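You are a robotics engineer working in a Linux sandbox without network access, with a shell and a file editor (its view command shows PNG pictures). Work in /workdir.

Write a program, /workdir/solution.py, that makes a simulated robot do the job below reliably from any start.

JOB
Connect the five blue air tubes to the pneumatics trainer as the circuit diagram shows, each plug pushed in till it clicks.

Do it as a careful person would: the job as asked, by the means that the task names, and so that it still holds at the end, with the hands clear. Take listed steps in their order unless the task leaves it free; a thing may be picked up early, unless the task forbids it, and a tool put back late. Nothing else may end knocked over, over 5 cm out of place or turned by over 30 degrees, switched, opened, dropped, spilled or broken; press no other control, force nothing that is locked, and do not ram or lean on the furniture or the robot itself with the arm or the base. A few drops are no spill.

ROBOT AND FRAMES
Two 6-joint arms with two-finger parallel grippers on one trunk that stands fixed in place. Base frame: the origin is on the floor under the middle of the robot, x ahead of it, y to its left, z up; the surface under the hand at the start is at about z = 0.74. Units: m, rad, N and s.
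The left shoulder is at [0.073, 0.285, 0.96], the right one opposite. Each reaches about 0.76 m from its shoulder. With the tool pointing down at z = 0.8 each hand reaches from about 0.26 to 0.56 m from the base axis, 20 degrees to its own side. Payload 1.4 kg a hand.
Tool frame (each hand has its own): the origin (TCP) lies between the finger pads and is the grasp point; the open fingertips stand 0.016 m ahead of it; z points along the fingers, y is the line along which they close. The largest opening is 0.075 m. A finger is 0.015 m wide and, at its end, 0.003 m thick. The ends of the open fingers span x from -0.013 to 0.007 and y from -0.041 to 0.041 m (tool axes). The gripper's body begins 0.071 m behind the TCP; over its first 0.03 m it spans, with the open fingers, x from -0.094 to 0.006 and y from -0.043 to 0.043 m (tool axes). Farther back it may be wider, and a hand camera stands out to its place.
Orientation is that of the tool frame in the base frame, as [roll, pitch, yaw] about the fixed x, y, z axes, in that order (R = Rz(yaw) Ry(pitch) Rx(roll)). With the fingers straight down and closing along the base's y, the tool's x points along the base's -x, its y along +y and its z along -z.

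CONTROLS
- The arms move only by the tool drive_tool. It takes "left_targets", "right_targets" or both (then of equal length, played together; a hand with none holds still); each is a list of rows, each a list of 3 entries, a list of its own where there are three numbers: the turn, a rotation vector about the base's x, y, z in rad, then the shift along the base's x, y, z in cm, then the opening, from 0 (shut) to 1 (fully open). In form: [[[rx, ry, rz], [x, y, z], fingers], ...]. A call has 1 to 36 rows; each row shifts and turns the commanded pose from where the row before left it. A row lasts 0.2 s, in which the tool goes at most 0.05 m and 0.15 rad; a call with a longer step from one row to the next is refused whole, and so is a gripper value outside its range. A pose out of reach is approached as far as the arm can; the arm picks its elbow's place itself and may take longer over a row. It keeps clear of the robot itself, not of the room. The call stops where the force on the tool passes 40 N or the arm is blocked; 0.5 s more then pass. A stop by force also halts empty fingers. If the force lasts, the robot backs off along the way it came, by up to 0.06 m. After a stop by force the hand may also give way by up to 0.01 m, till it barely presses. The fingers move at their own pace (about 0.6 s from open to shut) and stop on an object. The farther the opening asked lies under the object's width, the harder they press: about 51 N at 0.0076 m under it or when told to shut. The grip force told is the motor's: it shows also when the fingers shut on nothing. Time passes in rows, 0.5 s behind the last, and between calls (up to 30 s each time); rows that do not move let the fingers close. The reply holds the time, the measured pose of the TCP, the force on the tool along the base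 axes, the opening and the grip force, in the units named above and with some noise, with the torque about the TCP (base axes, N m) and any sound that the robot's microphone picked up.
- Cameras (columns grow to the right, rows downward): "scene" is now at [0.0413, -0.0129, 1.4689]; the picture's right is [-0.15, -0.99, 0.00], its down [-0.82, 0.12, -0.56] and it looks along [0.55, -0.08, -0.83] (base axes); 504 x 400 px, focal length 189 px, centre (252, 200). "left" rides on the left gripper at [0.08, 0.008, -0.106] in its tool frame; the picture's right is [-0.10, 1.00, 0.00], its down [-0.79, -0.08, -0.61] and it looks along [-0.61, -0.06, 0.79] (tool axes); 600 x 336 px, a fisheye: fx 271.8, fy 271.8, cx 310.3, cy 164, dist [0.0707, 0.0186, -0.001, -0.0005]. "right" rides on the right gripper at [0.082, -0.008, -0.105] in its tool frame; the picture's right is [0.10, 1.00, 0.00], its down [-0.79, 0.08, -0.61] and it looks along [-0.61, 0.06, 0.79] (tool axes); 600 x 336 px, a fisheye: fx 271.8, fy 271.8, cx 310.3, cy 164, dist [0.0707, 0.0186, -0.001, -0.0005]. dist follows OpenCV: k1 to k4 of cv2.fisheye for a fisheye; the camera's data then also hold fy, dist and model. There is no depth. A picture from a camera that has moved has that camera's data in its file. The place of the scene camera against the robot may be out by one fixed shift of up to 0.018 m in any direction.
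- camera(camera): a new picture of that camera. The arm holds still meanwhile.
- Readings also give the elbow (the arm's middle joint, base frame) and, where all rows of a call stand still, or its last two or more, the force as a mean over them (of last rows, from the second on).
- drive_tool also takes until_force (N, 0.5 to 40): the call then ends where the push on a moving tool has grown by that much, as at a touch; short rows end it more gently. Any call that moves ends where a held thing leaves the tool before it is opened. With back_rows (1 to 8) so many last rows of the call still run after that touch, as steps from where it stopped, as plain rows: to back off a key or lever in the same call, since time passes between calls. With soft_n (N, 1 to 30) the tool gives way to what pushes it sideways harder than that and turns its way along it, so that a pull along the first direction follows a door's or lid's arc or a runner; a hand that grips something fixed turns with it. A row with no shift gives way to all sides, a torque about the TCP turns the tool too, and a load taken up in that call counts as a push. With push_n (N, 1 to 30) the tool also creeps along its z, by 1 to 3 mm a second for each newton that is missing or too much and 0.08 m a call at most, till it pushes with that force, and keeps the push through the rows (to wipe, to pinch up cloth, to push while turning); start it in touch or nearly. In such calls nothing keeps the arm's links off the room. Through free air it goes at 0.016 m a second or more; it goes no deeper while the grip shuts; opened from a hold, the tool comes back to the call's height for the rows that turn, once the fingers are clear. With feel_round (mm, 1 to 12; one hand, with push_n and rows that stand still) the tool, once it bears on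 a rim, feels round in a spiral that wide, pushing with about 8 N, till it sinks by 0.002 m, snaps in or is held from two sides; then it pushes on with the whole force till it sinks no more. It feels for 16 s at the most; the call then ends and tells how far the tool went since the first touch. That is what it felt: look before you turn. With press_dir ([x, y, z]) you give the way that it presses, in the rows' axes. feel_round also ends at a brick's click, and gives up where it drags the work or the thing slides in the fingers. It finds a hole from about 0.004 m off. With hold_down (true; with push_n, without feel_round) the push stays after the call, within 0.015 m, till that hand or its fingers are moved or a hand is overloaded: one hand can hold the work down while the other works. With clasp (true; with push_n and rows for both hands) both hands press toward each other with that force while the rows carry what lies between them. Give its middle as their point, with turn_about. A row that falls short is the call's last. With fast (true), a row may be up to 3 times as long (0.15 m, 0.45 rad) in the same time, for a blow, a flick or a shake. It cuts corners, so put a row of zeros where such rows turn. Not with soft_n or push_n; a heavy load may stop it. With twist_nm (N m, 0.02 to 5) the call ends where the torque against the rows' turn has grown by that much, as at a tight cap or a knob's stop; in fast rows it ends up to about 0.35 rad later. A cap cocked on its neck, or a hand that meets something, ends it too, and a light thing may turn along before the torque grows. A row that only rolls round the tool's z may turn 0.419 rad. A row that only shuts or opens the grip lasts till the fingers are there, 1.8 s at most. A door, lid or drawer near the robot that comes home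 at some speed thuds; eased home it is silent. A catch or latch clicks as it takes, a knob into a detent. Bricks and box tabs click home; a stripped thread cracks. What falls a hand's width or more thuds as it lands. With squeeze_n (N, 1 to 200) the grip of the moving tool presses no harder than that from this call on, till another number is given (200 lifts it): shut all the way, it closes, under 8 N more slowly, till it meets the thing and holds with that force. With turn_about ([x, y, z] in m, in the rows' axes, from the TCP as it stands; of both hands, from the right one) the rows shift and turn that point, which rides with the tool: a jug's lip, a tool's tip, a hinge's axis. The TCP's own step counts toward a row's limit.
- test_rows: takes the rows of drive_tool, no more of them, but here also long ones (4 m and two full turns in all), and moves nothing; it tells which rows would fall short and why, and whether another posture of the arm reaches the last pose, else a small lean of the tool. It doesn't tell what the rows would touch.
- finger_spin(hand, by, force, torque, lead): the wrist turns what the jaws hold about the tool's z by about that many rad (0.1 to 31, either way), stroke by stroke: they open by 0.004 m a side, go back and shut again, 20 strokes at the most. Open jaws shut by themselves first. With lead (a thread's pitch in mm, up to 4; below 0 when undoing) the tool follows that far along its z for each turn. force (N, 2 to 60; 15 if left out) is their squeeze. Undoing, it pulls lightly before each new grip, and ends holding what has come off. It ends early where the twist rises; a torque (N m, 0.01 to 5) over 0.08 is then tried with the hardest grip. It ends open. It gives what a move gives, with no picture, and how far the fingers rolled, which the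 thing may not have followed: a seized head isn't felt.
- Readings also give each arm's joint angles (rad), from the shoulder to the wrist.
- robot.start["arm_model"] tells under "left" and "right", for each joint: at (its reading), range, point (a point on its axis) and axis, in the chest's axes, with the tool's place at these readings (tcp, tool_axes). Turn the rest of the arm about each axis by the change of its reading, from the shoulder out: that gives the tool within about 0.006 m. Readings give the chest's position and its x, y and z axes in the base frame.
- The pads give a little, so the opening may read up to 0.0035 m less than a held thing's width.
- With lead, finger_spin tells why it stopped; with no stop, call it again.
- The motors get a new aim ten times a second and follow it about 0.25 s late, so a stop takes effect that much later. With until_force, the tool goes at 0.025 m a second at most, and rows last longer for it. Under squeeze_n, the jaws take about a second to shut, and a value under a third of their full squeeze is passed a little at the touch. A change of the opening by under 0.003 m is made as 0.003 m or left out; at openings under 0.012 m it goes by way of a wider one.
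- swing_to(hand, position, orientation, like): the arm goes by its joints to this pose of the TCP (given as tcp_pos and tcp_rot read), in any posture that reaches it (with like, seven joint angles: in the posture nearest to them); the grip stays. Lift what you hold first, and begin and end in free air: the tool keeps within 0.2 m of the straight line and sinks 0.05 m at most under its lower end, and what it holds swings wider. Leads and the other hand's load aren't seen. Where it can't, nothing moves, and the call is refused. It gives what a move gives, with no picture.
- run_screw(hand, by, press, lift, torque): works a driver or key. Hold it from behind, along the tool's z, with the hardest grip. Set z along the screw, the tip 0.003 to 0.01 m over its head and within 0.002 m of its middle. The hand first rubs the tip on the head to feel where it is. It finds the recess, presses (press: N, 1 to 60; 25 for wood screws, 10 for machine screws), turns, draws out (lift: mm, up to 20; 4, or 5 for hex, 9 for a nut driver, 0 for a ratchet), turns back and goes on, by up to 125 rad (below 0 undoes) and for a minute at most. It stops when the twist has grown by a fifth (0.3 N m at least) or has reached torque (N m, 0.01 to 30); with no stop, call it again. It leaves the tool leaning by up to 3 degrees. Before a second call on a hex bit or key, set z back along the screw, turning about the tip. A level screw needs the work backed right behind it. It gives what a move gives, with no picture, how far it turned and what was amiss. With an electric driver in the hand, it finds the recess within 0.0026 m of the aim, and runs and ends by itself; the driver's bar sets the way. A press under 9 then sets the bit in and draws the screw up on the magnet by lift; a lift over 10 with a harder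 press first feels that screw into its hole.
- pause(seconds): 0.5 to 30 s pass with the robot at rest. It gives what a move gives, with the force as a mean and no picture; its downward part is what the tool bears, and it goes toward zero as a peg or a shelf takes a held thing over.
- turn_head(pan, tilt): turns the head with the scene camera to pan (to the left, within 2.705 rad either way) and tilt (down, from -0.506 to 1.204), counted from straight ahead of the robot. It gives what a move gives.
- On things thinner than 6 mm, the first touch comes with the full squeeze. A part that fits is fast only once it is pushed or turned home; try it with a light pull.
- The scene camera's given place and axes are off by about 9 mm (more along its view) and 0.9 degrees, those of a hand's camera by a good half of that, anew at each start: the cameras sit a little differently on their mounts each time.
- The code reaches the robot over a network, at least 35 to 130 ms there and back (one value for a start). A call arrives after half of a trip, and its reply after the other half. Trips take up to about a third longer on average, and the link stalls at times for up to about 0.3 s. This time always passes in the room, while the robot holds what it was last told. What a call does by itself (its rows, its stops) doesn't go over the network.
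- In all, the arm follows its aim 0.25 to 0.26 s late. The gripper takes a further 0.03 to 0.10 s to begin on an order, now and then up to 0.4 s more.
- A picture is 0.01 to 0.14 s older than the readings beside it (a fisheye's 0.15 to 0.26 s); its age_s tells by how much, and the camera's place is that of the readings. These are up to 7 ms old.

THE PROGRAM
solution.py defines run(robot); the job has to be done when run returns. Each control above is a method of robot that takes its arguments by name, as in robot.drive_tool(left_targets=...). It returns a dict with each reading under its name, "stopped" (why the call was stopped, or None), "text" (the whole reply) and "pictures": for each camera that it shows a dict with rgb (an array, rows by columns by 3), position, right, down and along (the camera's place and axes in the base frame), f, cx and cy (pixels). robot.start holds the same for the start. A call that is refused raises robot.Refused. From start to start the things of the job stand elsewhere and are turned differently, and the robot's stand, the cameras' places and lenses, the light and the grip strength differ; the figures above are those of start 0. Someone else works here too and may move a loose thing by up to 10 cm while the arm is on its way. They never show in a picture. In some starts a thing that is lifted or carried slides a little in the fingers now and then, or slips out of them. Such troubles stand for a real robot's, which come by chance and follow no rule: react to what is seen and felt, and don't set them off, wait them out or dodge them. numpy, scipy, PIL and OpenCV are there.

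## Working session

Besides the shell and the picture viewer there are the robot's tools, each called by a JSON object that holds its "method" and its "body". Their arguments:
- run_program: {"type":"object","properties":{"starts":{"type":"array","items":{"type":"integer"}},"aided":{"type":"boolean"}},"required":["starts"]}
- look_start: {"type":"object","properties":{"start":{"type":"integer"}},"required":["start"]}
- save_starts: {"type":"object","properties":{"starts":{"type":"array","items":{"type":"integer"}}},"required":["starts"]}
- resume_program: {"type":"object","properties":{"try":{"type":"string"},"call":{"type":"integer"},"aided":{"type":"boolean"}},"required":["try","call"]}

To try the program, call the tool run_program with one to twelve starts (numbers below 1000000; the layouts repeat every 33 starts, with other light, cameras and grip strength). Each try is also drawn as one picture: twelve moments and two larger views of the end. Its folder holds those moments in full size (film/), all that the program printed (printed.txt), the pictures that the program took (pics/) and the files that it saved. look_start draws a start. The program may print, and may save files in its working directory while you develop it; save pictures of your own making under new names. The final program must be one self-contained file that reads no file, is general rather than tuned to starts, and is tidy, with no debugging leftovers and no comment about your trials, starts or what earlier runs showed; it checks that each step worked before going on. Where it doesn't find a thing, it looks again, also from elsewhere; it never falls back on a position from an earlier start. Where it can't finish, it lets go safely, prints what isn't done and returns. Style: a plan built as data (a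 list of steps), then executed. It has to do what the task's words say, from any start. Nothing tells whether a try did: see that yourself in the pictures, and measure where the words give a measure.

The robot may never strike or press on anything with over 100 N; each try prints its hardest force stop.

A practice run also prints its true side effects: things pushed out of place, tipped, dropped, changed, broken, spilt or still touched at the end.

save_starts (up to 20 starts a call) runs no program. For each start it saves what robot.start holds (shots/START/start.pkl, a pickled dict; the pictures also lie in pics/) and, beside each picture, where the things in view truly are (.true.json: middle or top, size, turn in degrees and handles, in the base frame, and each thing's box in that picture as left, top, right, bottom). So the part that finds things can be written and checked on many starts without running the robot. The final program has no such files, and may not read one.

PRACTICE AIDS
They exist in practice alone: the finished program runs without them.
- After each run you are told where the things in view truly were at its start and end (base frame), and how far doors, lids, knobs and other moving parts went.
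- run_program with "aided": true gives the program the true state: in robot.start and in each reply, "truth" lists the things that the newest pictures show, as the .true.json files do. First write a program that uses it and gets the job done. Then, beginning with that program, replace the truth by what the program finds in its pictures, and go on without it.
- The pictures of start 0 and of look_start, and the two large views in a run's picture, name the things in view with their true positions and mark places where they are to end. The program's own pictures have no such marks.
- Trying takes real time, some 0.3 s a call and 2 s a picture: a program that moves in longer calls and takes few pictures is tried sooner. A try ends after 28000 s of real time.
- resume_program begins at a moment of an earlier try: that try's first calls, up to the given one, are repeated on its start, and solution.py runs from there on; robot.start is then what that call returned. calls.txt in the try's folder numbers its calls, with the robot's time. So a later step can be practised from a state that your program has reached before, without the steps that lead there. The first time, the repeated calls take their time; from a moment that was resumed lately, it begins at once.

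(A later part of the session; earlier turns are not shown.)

View /workdir/v/a.png

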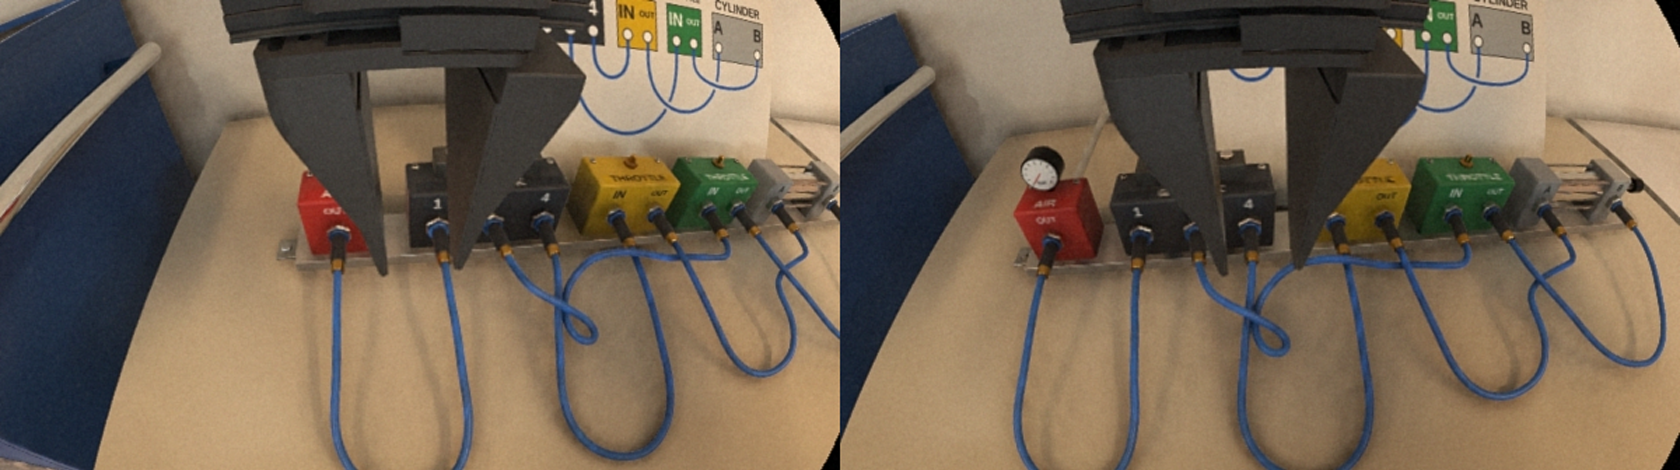

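{"method": "run_program", "body": {"starts": [1001,1006,1009,1015,1017,1019,1026,1029,1031]}}

```text
start 1001: the program ran to its end; ended at 655 s after 507 calls; force stops 0; side effects: none; picture: runs/036_start1001/film.png
truly, at the start (base frame, m): blue air tube middle [0.339, 0.211, 0.744]; tube plug middle [0.4, 0.307, 0.746], turned -54.0 degrees; tube plug middle [0.449, 0.239, 0.746], turned -54.0 degrees; blue air tube middle [0.358, 0.094, 0.744]; tube plug middle [0.432, 0.181, 0.746], turned -62.0 degrees; tube plug middle [0.472, 0.107, 0.746], turned -62.0 degrees; blue air tube middle [0.342, -0.067, 0.744]; tube plug middle [0.399, 0.023, 0.746], turned -51.0 degrees; tube plug middle [0.414, 0.007, 0.746], turned -25.0 degrees; blue air tube middle [0.398, -0.194, 0.744]; tube plug middle [0.498, -0.144, 0.746], turned -86.0 degrees; tube plug middle [0.51, -0.232, 0.746], turned -89.0 degrees; blue air tube middle [0.34, -0.381, 0.744]; tube plug middle [0.412, -0.293, 0.746], turned -61.0 degrees; tube plug middle [0.453, -0.366, 0.746], turned -61.0 degrees
truly, at the end (base frame, m): blue air tube middle [0.424, 0.266, 0.768]; tube plug middle [0.529, 0.305, 0.785], turned -90.0 degrees; tube plug middle [0.529, 0.225, 0.785], turned -90.0 degrees; blue air tube middle [0.425, 0.097, 0.765]; tube plug middle [0.529, 0.135, 0.785], turned -90.0 degrees; tube plug middle [0.528, 0.062, 0.784], turned -88.0 degrees; blue air tube middle [0.437, 0.065, 0.771]; tube plug middle [0.529, 0.179, 0.785], turned -88.0 degrees; tube plug middle [0.528, -0.052, 0.784], turned -92.0 degrees; blue air tube middle [0.43, -0.074, 0.768]; tube plug middle [0.529, 0.017, 0.785], turned -88.0 degrees; tube plug middle [0.528, -0.168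, 0.784], turned -92.0 degrees; blue air tube middle [0.431, -0.193, 0.769]; tube plug middle [0.528, -0.098, 0.784], turned -88.0 degrees; tube plug middle [0.528, -0.291, 0.785], turned -92.0 degrees
While connecting valve 2 to green IN: the fingers did not close on the plug
All five tubes are connected.

start 1006: the program ran to its end; ended at 630 s after 503 calls; force stops 0; side effects: none; picture: runs/036_start1006/film.png
truly, at the start (base frame, m): blue air tube middle [0.349, 0.405, 0.744]; tube plug middle [0.462, 0.42, 0.746], turned -104.0 degrees; tube plug middle [0.442, 0.338, 0.746], turned -104.0 degrees; blue air tube middle [0.32, 0.268, 0.744]; tube plug middle [0.432, 0.25, 0.746], turned -121.0 degrees; tube plug middle [0.389, 0.178, 0.746], turned -121.0 degrees; blue air tube middle [0.316, 0.074, 0.744]; tube plug middle [0.425, 0.108, 0.746], turned -94.0 degrees; tube plug middle [0.419, 0.025, 0.746], turned -94.0 degrees; blue air tube middle [0.333, -0.031, 0.744]; tube plug middle [0.447, -0.036, 0.746], turned -114.0 degrees; tube plug middle [0.413, -0.113, 0.746], turned -114.0 degrees; blue air tube middle [0.323, -0.294, 0.744]; tube plug middle [0.411, -0.221, 0.746], turned -72.0 degrees; tube plug middle [0.437, -0.3, 0.746], turned -72.0 degrees; circuit diagram middle [0.657, 0.009, 0.873], turned -89.0 degrees
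truly, at the end (base frame, m): blue air tube middle [0.374, 0.315, 0.767]; tube plug middle [0.479, 0.355, 0.785], turned -90.0 degrees; tube plug middle [0.479, 0.275, 0.784], turned -90.0 degrees; blue air tube middle [0.374, 0.15, 0.768]; tube plug middle [0.479, 0.185, 0.785], turned -91.0 degrees; tube plug middle [0.477, 0.113, 0.785], turned -93.0 degrees; blue air tube middle [0.387, 0.113, 0.77]; tube plug middle [0.479, 0.229, 0.784], turned -88.0 degrees; tube plug middle [0.478, -0.002, 0.784], turned -93.0 degrees; blue air tube middle [0.38, -0.024, 0.768]; tube plug middle [0.479, 0.067, 0.784], turned -89.0 degrees; tube plug middle [0.478, -0.118, 0.784], turned -91.0 degrees; blue air tube middle [0.381, -0.145, 0.769]; tube plug middle [0.478, -0.048, 0.784], turned -88.0 degrees; tube plug middle [0.478, -0.242, 0.784], turned -91.0 degrees; teal t-shirt middle [0.398, -0.741, 0.77], its own corners (two of the hem, then the upper outer ends) [[0.32, -0.72, 0.742], [0.387, -0.769, 0.744], [0.386, -0.826, 0.741], [0.343, -0.651, 0.741]], the middle of its top edge [0.496, -0.765, 0.749], 17% lying open
While connecting valve 2 to green IN: the fingers did not close on the plug
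All five tubes are connected.

start 1009: the program ran to its end; ended at 690 s after 536 calls; force stops 0; side effects: none; picture: runs/036_start1009/film.png
truly, at the start (base frame, m): blue air tube middle [0.266, 0.042, 0.747]; tube plug middle [0.338, 0.129, 0.746], turned -59.0 degrees; tube plug middle [0.366, 0.077, 0.747], turned -47.0 degrees; blue air tube middle [0.286, -0.011, 0.745]; tube plug middle [0.413, -0.014, 0.746], turned -112.0 degrees; tube plug middle [0.33, -0.127, 0.747], turned -136.0 degrees; blue air tube middle [0.349, -0.113, 0.744]; tube plug middle [0.445, -0.048, 0.746], turned -77.0 degrees; tube plug middle [0.463, -0.142, 0.746], turned -83.0 degrees; blue air tube middle [0.264, -0.245, 0.748]; tube plug middle [0.307, -0.148, 0.751], turned -46.0 degrees; tube plug middle [0.354, -0.178, 0.746], turned -34.0 degrees; blue air tube middle [0.252, -0.231, 0.745]; tube plug middle [0.351, -0.286, 0.747], turned -141.0 degrees; tube plug middle [0.285, -0.341, 0.746], turned -142.0 degrees; circuit diagram middle [0.652, -0.113, 0.873], turned -92.0 degrees
truly, at the end (base frame, m): blue air tube middle [0.374, 0.163, 0.767]; tube plug middle [0.479, 0.205, 0.784], turned -90.0 degrees; tube plug middle [0.479, 0.125, 0.785], turned -90.0 degrees; blue air tube middle [0.374, 0.002, 0.767]; tube plug middle [0.479, 0.035, 0.785], turned -92.0 degrees; tube plug middle [0.478, -0.037, 0.785], turned -92.0 degrees; blue air tube middle [0.388, -0.037, 0.77]; tube plug middle [0.479, 0.079, 0.785], turned -88.0 degrees; tube plug middle [0.479, -0.152, 0.785], turned -92.0 degrees; blue air tube middle [0.381, -0.295, 0.771]; tube plug middle [0.478, -0.392, 0.784], turned 89.0 degrees; tube plug middle [0.478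, -0.198, 0.784], turned 92.0 degrees; blue air tube middle [0.381, -0.174, 0.769]; tube plug middle [0.479, -0.083, 0.785], turned -89.0 degrees; tube plug middle [0.479, -0.268, 0.785], turned -92.0 degrees
All five tubes are connected.

start 1015: the program ran to its end; ended at 557 s after 449 calls; force stops 0; side effects: none; picture: runs/036_start1015/film.png
truly, at the start (base frame, m): blue air tube middle [0.325, 0.291, 0.744]; tube plug middle [0.389, 0.387, 0.746], turned -54.0 degrees; tube plug middle [0.433, 0.318, 0.746], turned -54.0 degrees; blue air tube middle [0.276, 0.172, 0.743]; tube plug middle [0.381, 0.157, 0.746], turned -117.0 degrees; tube plug middle [0.374, 0.137, 0.746], turned -91.0 degrees; blue air tube middle [0.368, 0.122, 0.744]; tube plug middle [0.486, 0.151, 0.746], turned -129.0 degrees; tube plug middle [0.432, 0.086, 0.746], turned -130.0 degrees; blue air tube middle [0.368, -0.12, 0.744]; tube plug middle [0.458, -0.055, 0.746], turned -73.0 degrees; tube plug middle [0.473, -0.105, 0.746], turned -61.0 degrees; blue air tube middle [0.366, -0.219, 0.746]; tube plug middle [0.459, -0.262, 0.746], turned -136.0 degrees; tube plug middle [0.449, -0.288, 0.746], turned -110.0 degrees; teal t-shirt middle [0.448, -0.741, 0.77], its own corners (two of the hem, then the upper outer ends) [[0.37, -0.72, 0.742], [0.437, -0.769, 0.744], [0.436, -0.826, 0.741], [0.393, -0.651, 0.741]], the middle of its top edge [0.546, -0.765, 0.749], 17% lying open
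truly, at the end (base frame, m): blue air tube middle [0.424, 0.316, 0.766]; tube plug middle [0.529, 0.355, 0.784], turned -91.0 degrees; tube plug middle [0.529, 0.275, 0.784], turned -90.0 degrees; blue air tube middle [0.438, 0.112, 0.769]; tube plug middle [0.529, 0.229, 0.785], turned -88.0 degrees; tube plug middle [0.529, -0.002, 0.785], turned -93.0 degrees; blue air tube middle [0.46, 0.091, 0.77]; tube plug middle [0.529, 0.185, 0.784], turned -91.0 degrees; tube plug middle [0.529, 0.112, 0.784], turned -89.0 degrees; blue air tube middle [0.43, -0.024, 0.769]; tube plug middle [0.528, 0.067, 0.784], turned -88.0 degrees; tube plug middle [0.528, -0.118, 0.784], turned -91.0 degrees; blue air tube middle [0.431, -0.144, 0.77]; tube plug middle [0.528, -0.048, 0.784], turned -89.0 degrees; tube plug middle [0.529, -0.242, 0.785], turned -90.0 degrees; teal t-shirt middle [0.448, -0.741, 0.77], its own corners (two of the hem, then the upper outer ends) [[0.37, -0.72, 0.742], [0.437, -0.769, 0.744], [0.436, -0.826, 0.741], [0.393, -0.651, 0.741]], the middle of its top edge [0.546, -0.765, 0.749], 17% lying open
All five tubes are connected.

start 1017: the program ran to its end; ended at 19764 s after 15235 calls; force stops 0; side effects: none; picture: runs/036_start1017/film.png
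truly, at the start (base frame, m): blue air tube middle [0.37, 0.444, 0.744]; tube plug middle [0.479, 0.478, 0.746], turned -94.0 degrees; tube plug middle [0.473, 0.394, 0.746], turned -94.0 degrees; blue air tube middle [0.299, 0.206, 0.744]; tube plug middle [0.392, 0.273, 0.746], turned -75.0 degrees; tube plug middle [0.413, 0.192, 0.746], turned -75.0 degrees; blue air tube middle [0.41, 0.225, 0.748]; tube plug middle [0.522, 0.222, 0.746], turned -113.0 degrees; tube plug middle [0.49, 0.145, 0.746], turned -113.0 degrees; blue air tube middle [0.328, 0.065, 0.744]; tube plug middle [0.431, 0.114, 0.746], turned -86.0 degrees; tube plug middle [0.437, 0.03, 0.746], turned -86.0 degrees; blue air tube middle [0.382, -0.226, 0.744]; tube plug middle [0.495, -0.211, 0.746], turned -104.0 degrees; tube plug middle [0.475, -0.293, 0.746], turned -104.0 degrees
truly, at the end (base frame, m): blue air tube middle [0.386, 0.263, 0.755]; tube plug middle [0.528, 0.28, 0.784], turned -92.0 degrees; tube plug middle [0.39, 0.127, 0.746], turned -151.0 degrees; blue air tube middle [0.38, 0.276, 0.758]; tube plug middle [0.526, 0.325, 0.784], turned -92.0 degrees; tube plug middle [0.401, 0.145, 0.747], turned -128.0 degrees; blue air tube middle [0.411, 0.019, 0.758]; tube plug middle [0.527, 0.046, 0.784], turned -87.0 degrees; tube plug middle [0.494, -0.053, 0.746], turned -93.0 degrees; blue air tube middle [0.379, 0.119, 0.76]; tube plug middle [0.348, -0.037, 0.754], turned 32.0 degrees; tube plug middle [0.528, 0.162, 0.784], turned 89.0 degrees; blue air tube middle [0.247, -0.03, 0.679]; tube plug middle [0.278, -0.027, 0.529], turned -16.0 degrees; tube plug middle [0.377, -0.051, 0.751], turned -123.0 degrees; teal t-shirt middle [0.448, -0.691, 0.77], its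 own corners (two of the hem, then the upper outer ends) [[0.37, -0.67, 0.742], [0.437, -0.719, 0.744], [0.436, -0.776, 0.741], [0.393, -0.601, 0.741]], the middle of its top edge [0.546, -0.715, 0.749], 17% lying open
e connecting valve 2 to green IN: the plug does not go into green IN
While connecting valve 2 to green IN: the plug does not go into green IN
While connecting valve 2 to green IN: the plug does not go into green IN
While connecting valve 2 to green IN: the plug does not go into green IN
While connecting valve 2 to green IN: the plug does not go into green IN
While connecting valve 2 to green IN: the plug does not go into green IN
While connecting valve 2 to green IN: the plug does not go into green IN
While connecting valve 2 to green IN: the plug does not go into green IN
Could not connect valve 2 to green IN: no plug could be brought in
While connecting yellow OUT to cylinder A: the plug does not go into cylinder A
While connecting yellow OUT to cylinder A: the plug does not go into cylinder A
While connecting yellow OUT to cylinder A: the plug does not go into cylinder A
While connecting yellow OUT to cylinder A: the plug does not go into cylinder A
While connecting yellow OUT to cylinder A: the plug does not go into cylinder A
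While connecting yellow OUT to cylinder A: the plug does not go into cylinder A
While connecting yellow OUT to cylinder A: the plug does not go into cylinder A
While connecting yellow OUT to cylinder A: the plug does not go into cylinder A
While connecting yellow OUT to cylinder A: the plug does not go into cylinder A
While connecting yellow OUT to cylinder A: the plug does not go into cylinder A
Could not connect yellow OUT to cylinder A: no plug could be brought in
While connecting green OUT to cylinder B: the plug does not go into cylinder B
While connecting green OUT to cylinder B: the plug does not go into cylinder B
While connecting green OUT to cylinder B: the plug does not go into cylinder B
While connecting green OUT to cylinder B: the plug does not go into cylinder B
While connecting green OUT to cylinder B: the plug does not go into cylinder B
While connecting green OUT to cylinder B: the plug does not go into cylinder B
While connecting green OUT to cylinder B: the plug does not go into cylinder B
While connecting green OUT to cylinder B: the plug does not go into cylinder B
While connecting green OUT to cylinder B: the fingers did not close on the tube
While connecting green OUT to cylinder B: the plug does not go into cylinder B
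Could not connect green OUT to cylinder B: no plug could be brought in
Not done: air to valve 1, valve 2 to green IN, valve 4 to yellow IN, yellow OUT to cylinder A, green OUT to cylinder B

start 1019: the program ran to its end; ended at 636 s after 480 calls; force stops 0; side effects: none; picture: runs/036_start1019/film.png
truly, at the start (base frame, m): blue air tube middle [0.282, 0.403, 0.746]; tube plug middle [0.389, 0.438, 0.746], turned -92.0 degrees; tube plug middle [0.385, 0.386, 0.746], turned -77.0 degrees; blue air tube middle [0.284, 0.315, 0.746]; tube plug middle [0.393, 0.32, 0.747], turned -112.0 degrees; tube plug middle [0.374, 0.24, 0.746], turned -110.0 degrees; blue air tube middle [0.324, 0.177, 0.744]; tube plug middle [0.434, 0.146, 0.746], turned -127.0 degrees; tube plug middle [0.383, 0.079, 0.746], turned -127.0 degrees; blue air tube middle [0.24, -0.012, 0.743]; tube plug middle [0.294, 0.088, 0.746], turned -50.0 degrees; tube plug middle [0.348, 0.024, 0.746], turned -50.0 degrees; blue air tube middle [0.283, -0.189, 0.744]; tube plug middle [0.373, -0.119, 0.746], turned -74.0 degrees; tube plug middle [0.397, -0.2, 0.746], turned -74.0 degrees; circuit diagram middle [0.67, 0.152, 0.873], turned -92.0 degrees
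truly, at the end (base frame, m): blue air tube middle [0.378, 0.342, 0.771]; tube plug middle [0.479, 0.404, 0.785], turned -89.0 degrees; tube plug middle [0.479, 0.324, 0.785], turned -88.0 degrees; blue air tube middle [0.383, 0.233, 0.765]; tube plug middle [0.479, 0.236, 0.785], turned -93.0 degrees; tube plug middle [0.478, 0.164, 0.783], turned -93.0 degrees; blue air tube middle [0.387, 0.165, 0.773]; tube plug middle [0.479, 0.279, 0.785], turned -89.0 degrees; tube plug middle [0.478, 0.048, 0.785], turned -93.0 degrees; blue air tube middle [0.38, 0.024, 0.771]; tube plug middle [0.479, 0.117, 0.785], turned -89.0 degrees; tube plug middle [0.479, -0.068, 0.785], turned -91.0 degrees; blue air tube middle [0.381, -0.093, 0.77]; tube plug middle [0.479, 0.002, 0.785], turned -89.0 degrees; tube plug middle [0.478, -0.192, 0.784], turned -90.0 degrees; teal t-shirt middle [0.398, -0.691, 0.77], its own corners (two of the hem, then the upper outer ends) [[0.32, -0.67, 0.742], [0.387, -0.719, 0.744], [0.386, -0.776, 0.741], [0.343, -0.601, 0.741]], the middle of its top edge [0.496, -0.715, 0.749], 17% lying open
While connecting yellow OUT to cylinder A: the fingers did not close on the plug
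All five tubes are connected.

start 1026: the program ran to its end; ended at 657 s after 514 calls; force stops 0; side effects: none; picture: runs/036_start1026/film.png
truly, at the start (base frame, m): blue air tube middle [0.392, 0.38, 0.744]; tube plug middle [0.506, 0.379, 0.746], turned -112.0 degrees; tube plug middle [0.474, 0.301, 0.746], turned -112.0 degrees; blue air tube middle [0.26, 0.044, 0.743]; tube plug middle [0.368, 0.078, 0.746], turned -94.0 degrees; tube plug middle [0.363, -0.005, 0.746], turned -94.0 degrees; blue air tube middle [0.409, -0.044, 0.754]; tube plug middle [0.503, 0.022, 0.746], turned -82.0 degrees; tube plug middle [0.516, -0.061, 0.746], turned -81.0 degrees; blue air tube middle [0.326, -0.082, 0.744]; tube plug middle [0.44, -0.075, 0.746], turned -108.0 degrees; tube plug middle [0.413, -0.155, 0.746], turned -108.0 degrees; blue air tube middle [0.35, -0.301, 0.744]; tube plug middle [0.448, -0.242, 0.746], turned -81.0 degrees; tube plug middle [0.461, -0.325, 0.746], turned -81.0 degrees
truly, at the end (base frame, m): blue air tube middle [0.424, 0.265, 0.768]; tube plug middle [0.529, 0.305, 0.784], turned -90.0 degrees; tube plug middle [0.529, 0.225, 0.785], turned -90.0 degrees; blue air tube middle [0.424, 0.1, 0.765]; tube plug middle [0.528, 0.135, 0.784], turned -90.0 degrees; tube plug middle [0.529, 0.062, 0.784], turned -90.0 degrees; blue air tube middle [0.45, 0.066, 0.798]; tube plug middle [0.528, 0.179, 0.784], turned -86.0 degrees; tube plug middle [0.528, -0.052, 0.785], turned -92.0 degrees; blue air tube middle [0.431, -0.075, 0.767]; tube plug middle [0.529, 0.017, 0.785], turned -90.0 degrees; tube plug middle [0.528, -0.168, 0.785], turned -92.0 degrees; blue air tube middle [0.431, -0.194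, 0.769]; tube plug middle [0.529, -0.098, 0.785], turned -89.0 degrees; tube plug middle [0.528, -0.292, 0.784], turned -91.0 degrees
All five tubes are connected.

start 1029: the program ran to its end; ended at 649 s after 502 calls; force stops 0; side effects: none; picture: runs/036_start1029/film.png
truly, at the start (base frame, m): blue air tube middle [0.319, 0.326, 0.744]; tube plug middle [0.429, 0.357, 0.746], turned -96.0 degrees; tube plug middle [0.419, 0.273, 0.746], turned -96.0 degrees; blue air tube middle [0.375, 0.234, 0.744]; tube plug middle [0.493, 0.255, 0.746], turned -109.0 degrees; tube plug middle [0.465, 0.176, 0.746], turned -109.0 degrees; blue air tube middle [0.377, 0.047, 0.744]; tube plug middle [0.489, 0.069, 0.746], turned -100.0 degrees; tube plug middle [0.474, -0.013, 0.746], turned -100.0 degrees; blue air tube middle [0.365, -0.137, 0.744]; tube plug middle [0.463, -0.08, 0.746], turned -80.0 degrees; tube plug middle [0.477, -0.159, 0.746], turned -81.0 degrees; blue air tube middle [0.287, -0.184, 0.746]; tube plug middle [0.365, -0.252, 0.747], turned -151.0 degrees; tube plug middle [0.354, -0.266, 0.746], turned -122.0 degrees; teal t-shirt middle [0.448, -0.741, 0.77], its own corners (two of the hem, then the upper outer ends) [[0.37, -0.72, 0.742], [0.437, -0.769, 0.744], [0.436, -0.826, 0.741], [0.393, -0.651, 0.741]], the middle of its top edge [0.546, -0.765, 0.749], 17% lying open
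truly, at the end (base frame, m): blue air tube middle [0.424, 0.315, 0.766]; tube plug middle [0.529, 0.355, 0.784], turned -90.0 degrees; tube plug middle [0.529, 0.275, 0.784], turned -89.0 degrees; blue air tube middle [0.426, 0.134, 0.766]; tube plug middle [0.529, 0.185, 0.785], turned -90.0 degrees; tube plug middle [0.529, 0.112, 0.785], turned -90.0 degrees; blue air tube middle [0.438, 0.112, 0.769]; tube plug middle [0.529, 0.229, 0.785], turned -88.0 degrees; tube plug middle [0.529, -0.002, 0.785], turned -92.0 degrees; blue air tube middle [0.43, -0.025, 0.768]; tube plug middle [0.529, 0.067, 0.785], turned -89.0 degrees; tube plug middle [0.529, -0.118, 0.784], turned -91.0 degrees; blue air tube middle [0.431, -0.144, 0.769]; tube plug middle [0.529, -0.048, 0.784], turned -89.0 degrees; tube plug middle [0.528, -0.242, 0.784], turned -91.0 degrees; teal t-shirt middle [0.448, -0.741, 0.77], its own corners (two of the hem, then the upper outer ends) [[0.37, -0.72, 0.742], [0.437, -0.769, 0.744], [0.436, -0.826, 0.741], [0.393, -0.651, 0.741]], the middle of its top edge [0.546, -0.765, 0.749], 17% lying open
All five tubes are connected.

start 1031: the program ran to its end; ended at 577 s after 462 calls; force stops 0; side effects: none; picture: runs/036_start1031/film.png
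truly, at the start (base frame, m): blue air tube middle [0.319, 0.318, 0.744]; tube plug middle [0.433, 0.315, 0.746], turned -113.0 degrees; tube plug middle [0.4, 0.238, 0.746], turned -113.0 degrees; blue air tube middle [0.259, 0.027, 0.743]; tube plug middle [0.362, 0.073, 0.746], turned -84.0 degrees; tube plug middle [0.365, 0.017, 0.746], turned -74.0 degrees; blue air tube middle [0.382, 0.041, 0.747]; tube plug middle [0.498, 0.037, 0.746], turned -117.0 degrees; tube plug middle [0.456, -0.039, 0.746], turned -119.0 degrees; blue air tube middle [0.312, -0.08, 0.744]; tube plug middle [0.422, -0.102, 0.746], turned -123.0 degrees; tube plug middle [0.382, -0.172, 0.746], turned -123.0 degrees; blue air tube middle [0.316, -0.262, 0.744]; tube plug middle [0.424, -0.225, 0.746], turned -93.0 degrees; tube plug middle [0.42, -0.309, 0.746], turned -93.0 degrees
truly, at the end (base frame, m): blue air tube middle [0.424, 0.266, 0.765]; tube plug middle [0.528, 0.305, 0.784], turned -90.0 degrees; tube plug middle [0.528, 0.225, 0.784], turned -89.0 degrees; blue air tube middle [0.425, 0.1, 0.765]; tube plug middle [0.529, 0.135, 0.785], turned -90.0 degrees; tube plug middle [0.528, 0.063, 0.785], turned -92.0 degrees; blue air tube middle [0.438, 0.059, 0.77]; tube plug middle [0.528, 0.179, 0.784], turned -87.0 degrees; tube plug middle [0.529, -0.052, 0.785], turned -93.0 degrees; blue air tube middle [0.43, -0.074, 0.77]; tube plug middle [0.529, 0.017, 0.785], turned -88.0 degrees; tube plug middle [0.528, -0.168, 0.784], turned -91.0 degrees; blue air tube middle [0.431, -0.194, 0.769]; tube plug middle [0.528, -0.098, 0.784], turned -88.0 degrees; tube plug middle [0.528, -0.292, 0.784], turned -91.0 degrees
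All five tubes are connected.
```

```bash
cd /workdir && uniq -c runs/036_start1017/printed.txt | head -24 | cut -c1-130; du -sh runs/036_start1017; df -h /workdir | tail -1; ls runs/036_start1017/pics | head -50 | tr '\n' ' '
```

```text
      1 While connecting air to valve 1: the plug does not go into valve 1
      1 While connecting air to valve 1: the plug does not go into air
      1 While connecting air to valve 1: the plug does not go into valve 1
      1 While connecting air to valve 1: the plug does not go into air
      1 While connecting air to valve 1: the plug does not go into valve 1
      1 While connecting air to valve 1: the plug does not go into air
      2 While connecting air to valve 1: the plug does not go into valve 1
      1 While connecting air to valve 1: the fingers did not close on the tube
      1 While connecting air to valve 1: the plug does not go into air
      1 Could not connect air to valve 1: no plug could be brought in
      3 While connecting valve 4 to yellow IN: the plug does not go into yellow IN
      1 While connecting valve 4 to yellow IN: the fingers did not close on the tube
      1 While connecting valve 4 to yellow IN: the plug does not go into yellow IN
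      1 While connecting valve 4 to yellow IN: the fingers did not close on the tube
      2 While connecting valve 4 to yellow IN: the plug does not go into yellow IN
      1 Could not connect valve 4 to yellow IN: no plug could be brought in
      7 While connecting valve 2 to green IN: the plug does not go into green IN
      1 While connecting valve 2 to green IN: the tube is caught
      6 While connecting valve 2 to green IN: the plug does not go into green IN
      1 Could not connect valve 2 to green IN: no plug could be brought in
      9 While connecting yellow OUT to cylinder A: the plug does not go into cylinder A
      1 Could not connect yellow OUT to cylinder A: no plug could be brought in
      2 While connecting green OUT to cylinder B: the plug does not go into cylinder B
      1 While connecting green OUT to cylinder B: the fingers did not close on the plug
526M	runs/036_start1017
/dev/vda        252G   11G   71G  13% /
000_left.json 000_left.png 000_right.json 000_right.png 000_scene.json 000_scene.png 006_scene.json 006_scene.png 008_left.json 008_left.png 011_left.json 011_left.png 013_left.json 013_left.png 016_left.json 016_left.png 018_left.json 018_left.png 021_left.json 021_left.png 023_left.json 023_left.png 028_right.json 028_right.png 031_right.json 031_right.png 033_right.json 033_right.png 036_right.json 036_right.png 038_right.json 038_right.png 040_right.json 040_right.png 043_right.json 043_right.png 048_left.json 048_left.png 050_left.json 050_left.png 052_left.json 052_left.png 055_left.json 055_left.png 058_left.json 058_left.png 072_left.json 072_left.png 078_left.json 078_left.png 
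```

```bash
cd /workdir && ls && cat src/1_calib.py && cat dev_log.py dev_run.py build.sh final.py
```

```text
am1.py
ba.py
ba2.py
ba3.py
body.py
body_push.py
build.sh
core.py
core_old.py
dev_cal.py
dev_log.py
dev_resume.py
dev_run.py
dev_x1.py
dev_x2.py
ed.py
final.py
head.py
held.py
lib.py
mkstate.py
nt.sh
pics
rep.sh
replay.py
runs
shots
showpics.py
solution.py
solution_035.py
src
src_022
src_023
src_030
src_031
src_035
start0
state.pkl
stats.py
t1.py
t10.py
t11.py
t12.py
t13.py
t14.py
t15.py
t16.py
t17.py
t18.py
t19.py
t2.py
t20.py
t21.py
t22.py
t23.py
t24.py
t25.py
t26.py
t27.py
t28.py
t29.py
t3.py
t30.py
t31.py
t32.py
t33.py
t34.py
t35.py
t36.py
t37.py
t38.py
t39.py
t4.py
t40.py
t41.py
t42.py
t43.py
t44.py
t45.py
t5.py
t6.py
t7.py
t8.py
t9.py
tv.py
v
viz.py
# ---------------------------------------------------------------- calibration

def find_trainer(shot):
    """Rough place of the air port from the red, yellow and green modules, or None."""
    step = 0.005
    points = plane_grid(pose([0, 0, TABLE_HEIGHT + 0.065]), (0.25, 0.9), (-0.75, 0.75), step)
    red, green, blue = np.moveaxis(np.log(shot.sample(shot.rgb, points, 100.0) + 10), -1, 0)
    modules = [(red - green, -0.003, 0.05), (np.minimum(red, green) - blue, -0.267, 0.08),
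               (green - np.maximum(red, blue), -0.381, 0.08)]
    score = 1.0
    for colour, y, width in modules:
        smooth = cv2.blur(colour, (int(width / step) | 1, 9))
        inside, *around = [np.roll(smooth, (-round((0.02 + dx) / step), -round((y + dy) / step)), (0, 1))
                           for dx, dy in ((0, 0), (0, width), (0, -width), (-0.08, 0))]
        score = score * np.cbrt(np.maximum(inside - np.max(around, 0), 0))
    if score.max() < 0.15:
        return None
    x, y, _ = points.reshape(-1, 3)[score.argmax()]
    return np.array([x, y, TABLE_HEIGHT + PORT_HEIGHT])


def colours_around(rgb, places, radius):
    """The module colour that surrounds each place in a picture."""
    circle = radius * direction(np.arange(16) * np.pi / 8)[:, :2]
    red, green, blue = np.moveaxis(np.log(sample(rgb, places[:, None] + circle) + 10), -1, 0)
    shares = [np.median(excess, -1) for excess in
              (red - green - 0.55, np.minimum(red, green) - blue - 0.7, green - red - 0.2, 0 * red)]
    return np.array(["red", "yellow", "green", "grey"])[np.argmax(shares, 0)]


def find_ports(shot, trainer):
    """Pixels and module colours of blue discs with a dark bore near the trainer's front."""
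    step = 0.0008
    front = trainer @ pose(turn=rotation(np.pi / 2 * Y_AXIS))
    points = plane_grid(front, (-0.09, 0.09), (PORT_Y[-1] - 0.09, 0.09), step)
    rgb = blurred(shot.sample(shot.rgb, points), 0.0009 / step)
    light, blue = np.log(rgb[..., 2] + 10), blueness(rgb)
    disc = ring_samples(light, 0.005 / step)
    outside = np.median(ring_samples(blue, 0.012 / step), 0)
    plausible = ((disc.min(0) - light > 0.12)
                 & (ring_samples(blue, 0.005 / step).min(0) - outside > 0.05))
    bores = peaks(blurred(light, 0.003 / step) - blurred(light, 0.001 / step), plausible, 9)[:20]
    return (shot.pixels(sample(points.astype(np.float32), bores)),
            colours_around(rgb, bores, 0.016 / step))


def find_dots(shot, board):
    """Pixels and box colours of white dots near the diagram's board."""
    step = 0.0008
    points = plane_grid(board, (-0.09, 0.09), (-0.42, 0.42), step)
    rgb = shot.sample(shot.rgb, points)
    light = blurred(np.log(rgb.min(-1) + 30), 0.001 / step)
    rim = np.minimum(ring_samples(light, 0.0065 / step, 12), ring_samples(light, 0.008 / step, 12))
    plausible = ring_samples(light, 0.0022 / step).min(0) - rim.max(0) > 0.15
    white = np.maximum(light - cv2.dilate(light, np.ones((11, 11), np.uint8)) + 0.3, 0)
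    dots = peaks(blurred(white, 0.003 / step), plausible, 9)[:25]
    return (shot.pixels(sample(points.astype(np.float32), dots)),
            colours_around(rgb, dots, 0.010 / step))


def find_fingertips(shot, backdrop, camera_in_tool):
    """Pixels of both open fingertips in a grey picture, or None."""
    tips = []
    for side in (-1, 1):
        tip = shot.pixels(FINGERTIP * [1, side, 1], camera_in_tool)
        outline = shot.pixels(FINGER_OUTLINE * [1, side, 1], camera_in_tool) - tip
        fine = np.zeros((21 * 8, 21 * 8), np.uint8)
        cv2.fillPoly(fine, [np.round((outline + [10.5, 7.5]) * 8 - 0.5).astype(np.int32)], 255)
        wedge = cv2.resize(fine, (21, 21), interpolation=cv2.INTER_AREA).astype(np.float32)
        corner = np.round(tip).astype(int) - 60
        window = backdrop[corner[1]:corner[1] + 121, corner[0]:corner[0] + 121]
        match = cv2.matchTemplate(-window, wedge, cv2.TM_CCOEFF_NORMED)
        places = peaks(match, match > 0.88, 15)
        if not len(places):
            return None
        tips.append(corner + places[0] + [10, 7])
    return np.array(tips)


def associate(expected, covariance, found, odds):
    """The likeliest joint matching of landmarks to detections: its log odds and index pairs."""
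    count = len(expected)
    each = np.arange(count)

    def gains(mean, spread, free):
        blocks = spread.reshape(count, 2, count, 2)[each, :, each, :] + 1e-6 * np.eye(2)
        gap = found[None] - mean.reshape(count, 1, 2)
        distance = np.einsum("nmi,nij,nmj->nm", gap, np.linalg.inv(blocks), gap)
        gain = odds - 0.5 * (distance + np.log(abs(np.linalg.det(blocks)))[:, None])
        return np.where(free & (distance < 14), gain, -np.inf)

    def grow(i, j):
        mean, spread, free = expected.ravel(), covariance, np.isfinite(odds)
        total, pairs = first[i, j], []
        while True:
            pairs.append((i, j))
            free[i], free[:, j] = False, False
            rows = slice(2 * i, 2 * i + 2)
            weight = spread[:, rows] @ np.linalg.inv(spread[rows, rows])
            mean, spread = mean + weight @ (found[j] - mean[rows]), spread - weight @ spread[rows]
            gain = gains(mean, spread, free)
            i, j = np.unravel_index(gain.argmax(), gain.shape)
            if gain[i, j] < 0:
                return total, pairs
            total += gain[i, j]

    first = gains(expected.ravel(), covariance, np.isfinite(odds))
    seeds = np.argwhere(np.isfinite(first))
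    seeds = seeds[np.argsort(-first[tuple(seeds.T)])[:50]]
    return max((grow(*seed) for seed in seeds), default=(0, []))


@dataclass
class Sighting:
    """Ports and diagram dots (landmarks 0 to 9 and 10 to 19) seen in one picture."""
    side: str
    camera: Camera
    posture: Posture
    landmarks: list = field(default_factory=list)
    pixels: np.ndarray = None
    slack: np.ndarray = None
    linear: tuple = None


class Calibration:
    """Joint estimate of the trainer, the diagram, and each arm's and camera's errors.

    World values: the trainer's x, y, z, yaw and, against it, the diagram's.
    Arm values: six joint offsets, the flex of four joints per N m, the lean
    of the arm's base, and the turn and shift of the camera on its mount.
    In its usual posture an arm's joint errors turn the tool without shifting it.
    """

    WORLD_SPREAD = [0.03, 0.03, 0.002, 0.012, 0.02, 0.1, 0.002, 0.06]
    ARM_MEAN = [0] * 6 + [0.0008, 0.00043, 0.005, 0] + [0] * 9
    ARM_SPREAD = ([0.009, 0.007, 0.008, 0.05, 0.025, 0.045] + [0.0004, 0.0004, 0.0015, 0.0015]
                  + [0.003, 0.004, 0.001] + [0.007] * 3 + [0.004, 0.004, 0.008])
    WORLD, ARMS = np.arange(8), {"left": np.arange(8, 27), "right": np.arange(27, 46)}
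    USUAL_SLACK = np.array([0.002, 0.0005, 0.0005, 0.001, 0.0012, 0.001])
    RARE_SLACK = np.array([0.005, 0.002, 0.002, 0.012, 0.006, 0.004])
    PIXEL_NOISE = 0.35

    def __init__(self, air_port, usual):
        self.usual = usual
        self.prior = np.r_[air_port, 0, 0.157, -0.3, 0.112, 0, self.ARM_MEAN, self.ARM_MEAN]
        self.spread = np.r_[self.WORLD_SPREAD, self.ARM_SPREAD, self.ARM_SPREAD]
        self.values, self.covariance = self.prior.copy(), np.diag(self.spread ** 2)
        self.sightings, self.fingertips = [], {}

    @staticmethod
    def _frames(world):
        trainer = pose(world[:3], rotation(world[3] * Z_AXIS))
        lean = rotation(world[7] * Z_AXIS) @ rotation((np.pi / 2 + DIAGRAM_LEAN) * Y_AXIS)
        return trainer, trainer @ pose(world[4:7], lean)

    def _bend(self, side, arm, posture, play=0.0):
        usual, flex = self.usual[side], np.r_[0, arm[6:10], 0]
        motion = shifted(turn_about(posture.points[0], arm[10:13]),
                         -usual.levers @ (arm[:6] + flex * usual.torques))
        for point, axis, error in zip(posture.points, posture.axes, arm[:6] + flex * posture.torques + play):
            motion = motion @ turn_about(point, axis * error)
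        return motion

    @staticmethod
    def _mount(arm):
        return pose(arm[16:19], rotation(arm[13:16]))

    @property
    def trainer(self):
        return self._frames(self.values)[0]

    @property
    def table(self):
        """The trainer's frame, lowered to the table top."""
        return shifted(self.trainer, -PORT_HEIGHT * Z_AXIS)

    @property
    def board(self):
        """The diagram's frame: x runs down the board, y along its row of dots."""
        return self._frames(self.values)[1]

    def bend(self, side, posture, play=0.0):
        """The motion that carries a read pose into the true one."""
        return self._bend(side, self.values[self.ARMS[side]], posture, play)

    def mount(self, side):
        return self._mount(self.values[self.ARMS[side]])

    def _expect(self, sighting):
        """Expected pixels of all landmarks, and their slopes against the values."""
        def project(values):
            trainer, board = self._frames(values)
            arm = values[len(self.WORLD):]
            camera = (self._bend(sighting.side, arm, sighting.posture) @ sighting.camera.read_frame
                      @ self._mount(arm))
            landmarks = np.vstack([apply(trainer, PORTS), apply(board, DOTS)])
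            return sighting.camera.pixels(landmarks, camera).ravel()

        if sighting.linear is None or abs(sighting.linear[0] - self.values).max() > 0.002:
            used = np.r_[self.WORLD, self.ARMS[sighting.side]]
            pixels, local = jacobian(project, self.values[used])
            slope = np.zeros((len(pixels), len(self.values)))
            slope[:, used] = local
            sighting.linear = (self.values, pixels, slope)
        values, pixels, slope = sighting.linear
        return pixels + slope @ (self.values - values), slope

    def _noise(self, side, slope, slack, pixel_noise):
        play = slack * slope[:, self.ARMS[side][:6]]
        return play @ play.T + pixel_noise ** 2 * np.eye(len(slope))

    def _term(self, sighting):
        """Residuals, slopes and noise of one sighting."""
        expected, slope = self._expect(sighting)
        rows = (2 * np.array(sighting.landmarks)[:, None] + [0, 1]).ravel()
        return (sighting.pixels.ravel() - expected[rows], slope[rows],
                self._noise(sighting.side, slope[rows], sighting.slack, self.PIXEL_NOISE))

    def _fingertip_term(self, side):
        shot, camera_in_tool, tips = self.fingertips[side]

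        def project(values):
            camera = camera_in_tool @ self._mount(values[self.ARMS[side]])
            return shot.pixels(FINGERTIP * [[1, -1, 1], [1, 1, 1]], camera).ravel()

        expected, slope = jacobian(project, self.values)
        return tips.ravel() - expected, slope, self.PIXEL_NOISE ** 2 * np.eye(4)

    def _solve(self):
        for _ in range(2):
            information = np.diag(self.spread ** -2.0)
            pull = information @ (self.prior - self.values)
            for residual, slope, noise in itertools.chain(
                    map(self._term, self.sightings), map(self._fingertip_term, self.fingertips)):
                weighted = np.linalg.solve(noise, slope).T
                information, pull = information + weighted @ slope, pull + weighted @ residual
            self.covariance = np.linalg.inv(information)
            self.values = self.values + self.covariance @ pull

    def add_fingertips(self, side, shot, camera_in_tool, tips):
        self.fingertips[side] = (shot, camera_in_tool, tips)
        self._solve()

    def play(self, sighting):
        """How far each joint stood off the model when the picture was taken."""
        if not sighting.landmarks:
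            return np.zeros(6)
        residual, slope, noise = self._term(sighting)
        joints = slope[:, self.ARMS[sighting.side][:6]]
        return sighting.slack ** 2 * (joints.T @ np.linalg.solve(noise, residual))

    def place(self, shot):
        """Give a picture its best known camera pose."""
        side, posture = shot.sighting.side, shot.sighting.posture
        shot.frame = self.bend(side, posture, self.play(shot.sighting)) @ shot.read_frame @ self.mount(side)

    def _detect(self, shot, wanted):
        """Detected pixels, and the log odds that each shows each wanted landmark."""
        found, colours = find_ports(shot, self.trainer)
        same_kind = (np.arange(len(wanted)) < len(PORTS))[:, None].repeat(len(found), 1)
        if wanted[len(PORTS):].any():
            dots, dot_colours = find_dots(shot, self.board)
            is_dot = (np.arange(len(wanted)) >= len(PORTS))[:, None].repeat(len(dots), 1)
            found, colours = np.vstack([found, dots]), np.r_[colours, dot_colours]
            same_kind = np.hstack([same_kind, is_dot])
        odds = np.where(np.array(2 * PORT_COLOURS)[:, None] == colours, 9.0, 3.0)
        return found, np.where(same_kind & wanted[:, None], odds, -np.inf)

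    def learn(self, shot, wanted):
        """Look for the wanted landmarks in a picture and improve the estimate by them."""
        sighting, values, covariance, earlier = shot.sighting, self.values, self.covariance, self.sightings
        familiar = sum(other.side == sighting.side for other in earlier) >= 4
        for pixel_noise in (0.6,) if familiar else (1.5, 0.6):
            self.place(shot)
            found, odds = self._detect(shot, wanted)
            expected, slope = self._expect(sighting)
            expected = (expected + slope @ (values - self.values)).reshape(-1, 2)
            matches = []
            for slack, surprise in ((self.USUAL_SLACK, 0), (self.RARE_SLACK, 4)):
                spread = slope @ covariance @ slope.T + self._noise(sighting.side, slope, slack, pixel_noise)
                gain, pairs = associate(expected, spread, found, odds)
                matches.append((gain - surprise, pairs, slack))
            gain, pairs, sighting.slack = max(matches, key=lambda match: match[0])
            if gain < (5 if familiar else 25):
                self.values, self.covariance, self.sightings = values, covariance, earlier
                sighting.landmarks = []
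                break
            sighting.landmarks = [i for i, _ in pairs]
            sighting.pixels = found[[j for _, j in pairs]]
            self.sightings = earlier + [sighting]
            self._solve()
        self.place(shot)
        if sighting.landmarks and sighting.slack is self.RARE_SLACK: debug("RARE", len(pairs), self.play(sighting) * 1e3)


# ---------------------------------------------------------------- the diagram

def pairings(items):
    """Every way to split the items into pairs."""
    if not items:
        yield []
    for k in range(1, len(items)):
        for rest in pairings(items[1:k] + items[k + 1:]):
            yield [(items[0], items[k])] + rest


def read_diagram(shots, board):
    """The pairs of ports that the blue arcs join, or None if they are not clear."""
    step, top, half_width = 0.001, -0.01, 0.22
    points = plane_grid(board, (top, 0.16), (-half_width, half_width), step)
    ink = np.zeros(points.shape[:2], np.float32)
    for shot in shots:
        ridges = cv2.morphologyEx(blueness(shot.sample(shot.rgb, points)), cv2.MORPH_TOPHAT,
                                  np.ones((11, 11), np.uint8))
        ink = np.maximum(ink, np.clip((ridges - 0.04) / 0.06, 0, 1))
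    angles = np.linspace(0, np.pi, 60)
    leads, depths = np.meshgrid([0.010, 0.015, 0.020], np.arange(0.015, 0.13, 0.001))
    down = leads[..., None] + depths[..., None] * np.sin(angles)
    cover = {}
    for a, b in itertools.combinations(range(len(DOTS)), 2):
        along = DOTS[a, 1] + (DOTS[b, 1] - DOTS[a, 1]) * (1 - np.cos(angles)) / 2 + 0 * down
        cover[a, b] = sample(ink, np.stack([along + half_width, down - top], -1) / step).mean(-1).max()
    best, second = sorted(pairings(list(range(len(DOTS)))),
                          key=lambda pairs: -sum(cover[pair] for pair in pairs))[:2]
    lead = sum(cover[pair] for pair in best) - sum(cover[pair] for pair in second)
    debug("diagram", best, [cover[p] for p in best], lead)
    return best if min(cover[pair] for pair in best) > 0.8 and lead > 0.25 else None



import pickle, traceback
class Logged:
    """robot proxy that records every call"""
    def __init__(s, robot):
        global ROBOT
        ROBOT=s; s._r=robot; s.start=robot.start; s.Refused=robot.Refused; s.log=[('start',{},robot.start)]; s.truth=robot.start.get('truth'); s.notes=[]; s.scenes=[]; s.extra={}
    def __getattr__(s, name):
        def call(**kw):
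            r=getattr(s._r,name)(**kw); s.log.append((name,kw,r))
            if name=='camera': s.truth=r.get('truth')
            if 'heard' in r['text'] and 'snap' not in r['text']: s.note('HEARD '+r['text'].split('heard')[1][:60])
            return r
        return call
    def note(s,text): s.notes.append(f'{len(s.log)-1} {text}')
    def scene(s,scene):
        s.scenes.append((len(s.log)-1,[(sh.read_frame,sh.frame) for sh in scene.shots],sorted(scene.seated)))
    def dump(s,extra=None):
        open('notes.txt','w').write('\n'.join(s.notes)+'\n'); pickle.dump((s.log,dict(s.extra,scenes=s.scenes,extra=extra)),open('log.pkl','wb'))

_run=run
def run(robot):
    robot=Logged(robot)
    try: _run(robot); robot.camera(camera='scene')
    except Exception: debug(traceback.format_exc()); print(traceback.format_exc()[-200:])
    finally: print('calls',len(robot.log)); robot.dump(JOB.calibration.values)
#!/bin/bash
# ./build.sh [dev files...] : core.py = src/*.py ; solution.py = core + dev files
cd /workdir; cat src/[0-9]_*.py > core.py; cat core.py "$@" > solution.py
"""build the clean solution.py"""
import glob,re,ast
s=''.join(open(f).read().strip('\n')+'\n\n\n' for f in sorted(glob.glob('src/[0-6]_*.py')))
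s='\n'.join(l for l in s.split('\n') if 'debug' not in l).rstrip('\n')+'\n'
open('solution.py','w').write(s); t=ast.parse(s)
for i,l in enumerate(s.split('\n'),1):
    if len(l)>120 or l!=l.rstrip(): print('line',i,len(l))
names=re.findall(r'\w+',s)
for n in ast.walk(t):
    if isinstance(n,(ast.FunctionDef,ast.ClassDef)) and names.count(n.name)<2 and not n.name.startswith('__'): print('unused',n.name)
    if isinstance(n,ast.Name) and isinstance(n.ctx,ast.Store) and n.id.isupper() and names.count(n.id)<2: print('unused',n.id)
    if isinstance(n,ast.FunctionDef):
        st={m.id for m in ast.walk(n) if isinstance(m,ast.Name) and isinstance(m.ctx,ast.Store)}|{a.arg for a in n.args.args}
        ld={m.id for m in ast.walk(n) if isinstance(m,ast.Name) and isinstance(m.ctx,ast.Load)}
        if st-ld-{'_','self'}: print('unused in',n.name,st-ld-{'_','self'})
print(len(s.split('\n')),'lines; open/pickle/truth:',re.findall(r'open\(|pickle|truth|import \w+',s))
```

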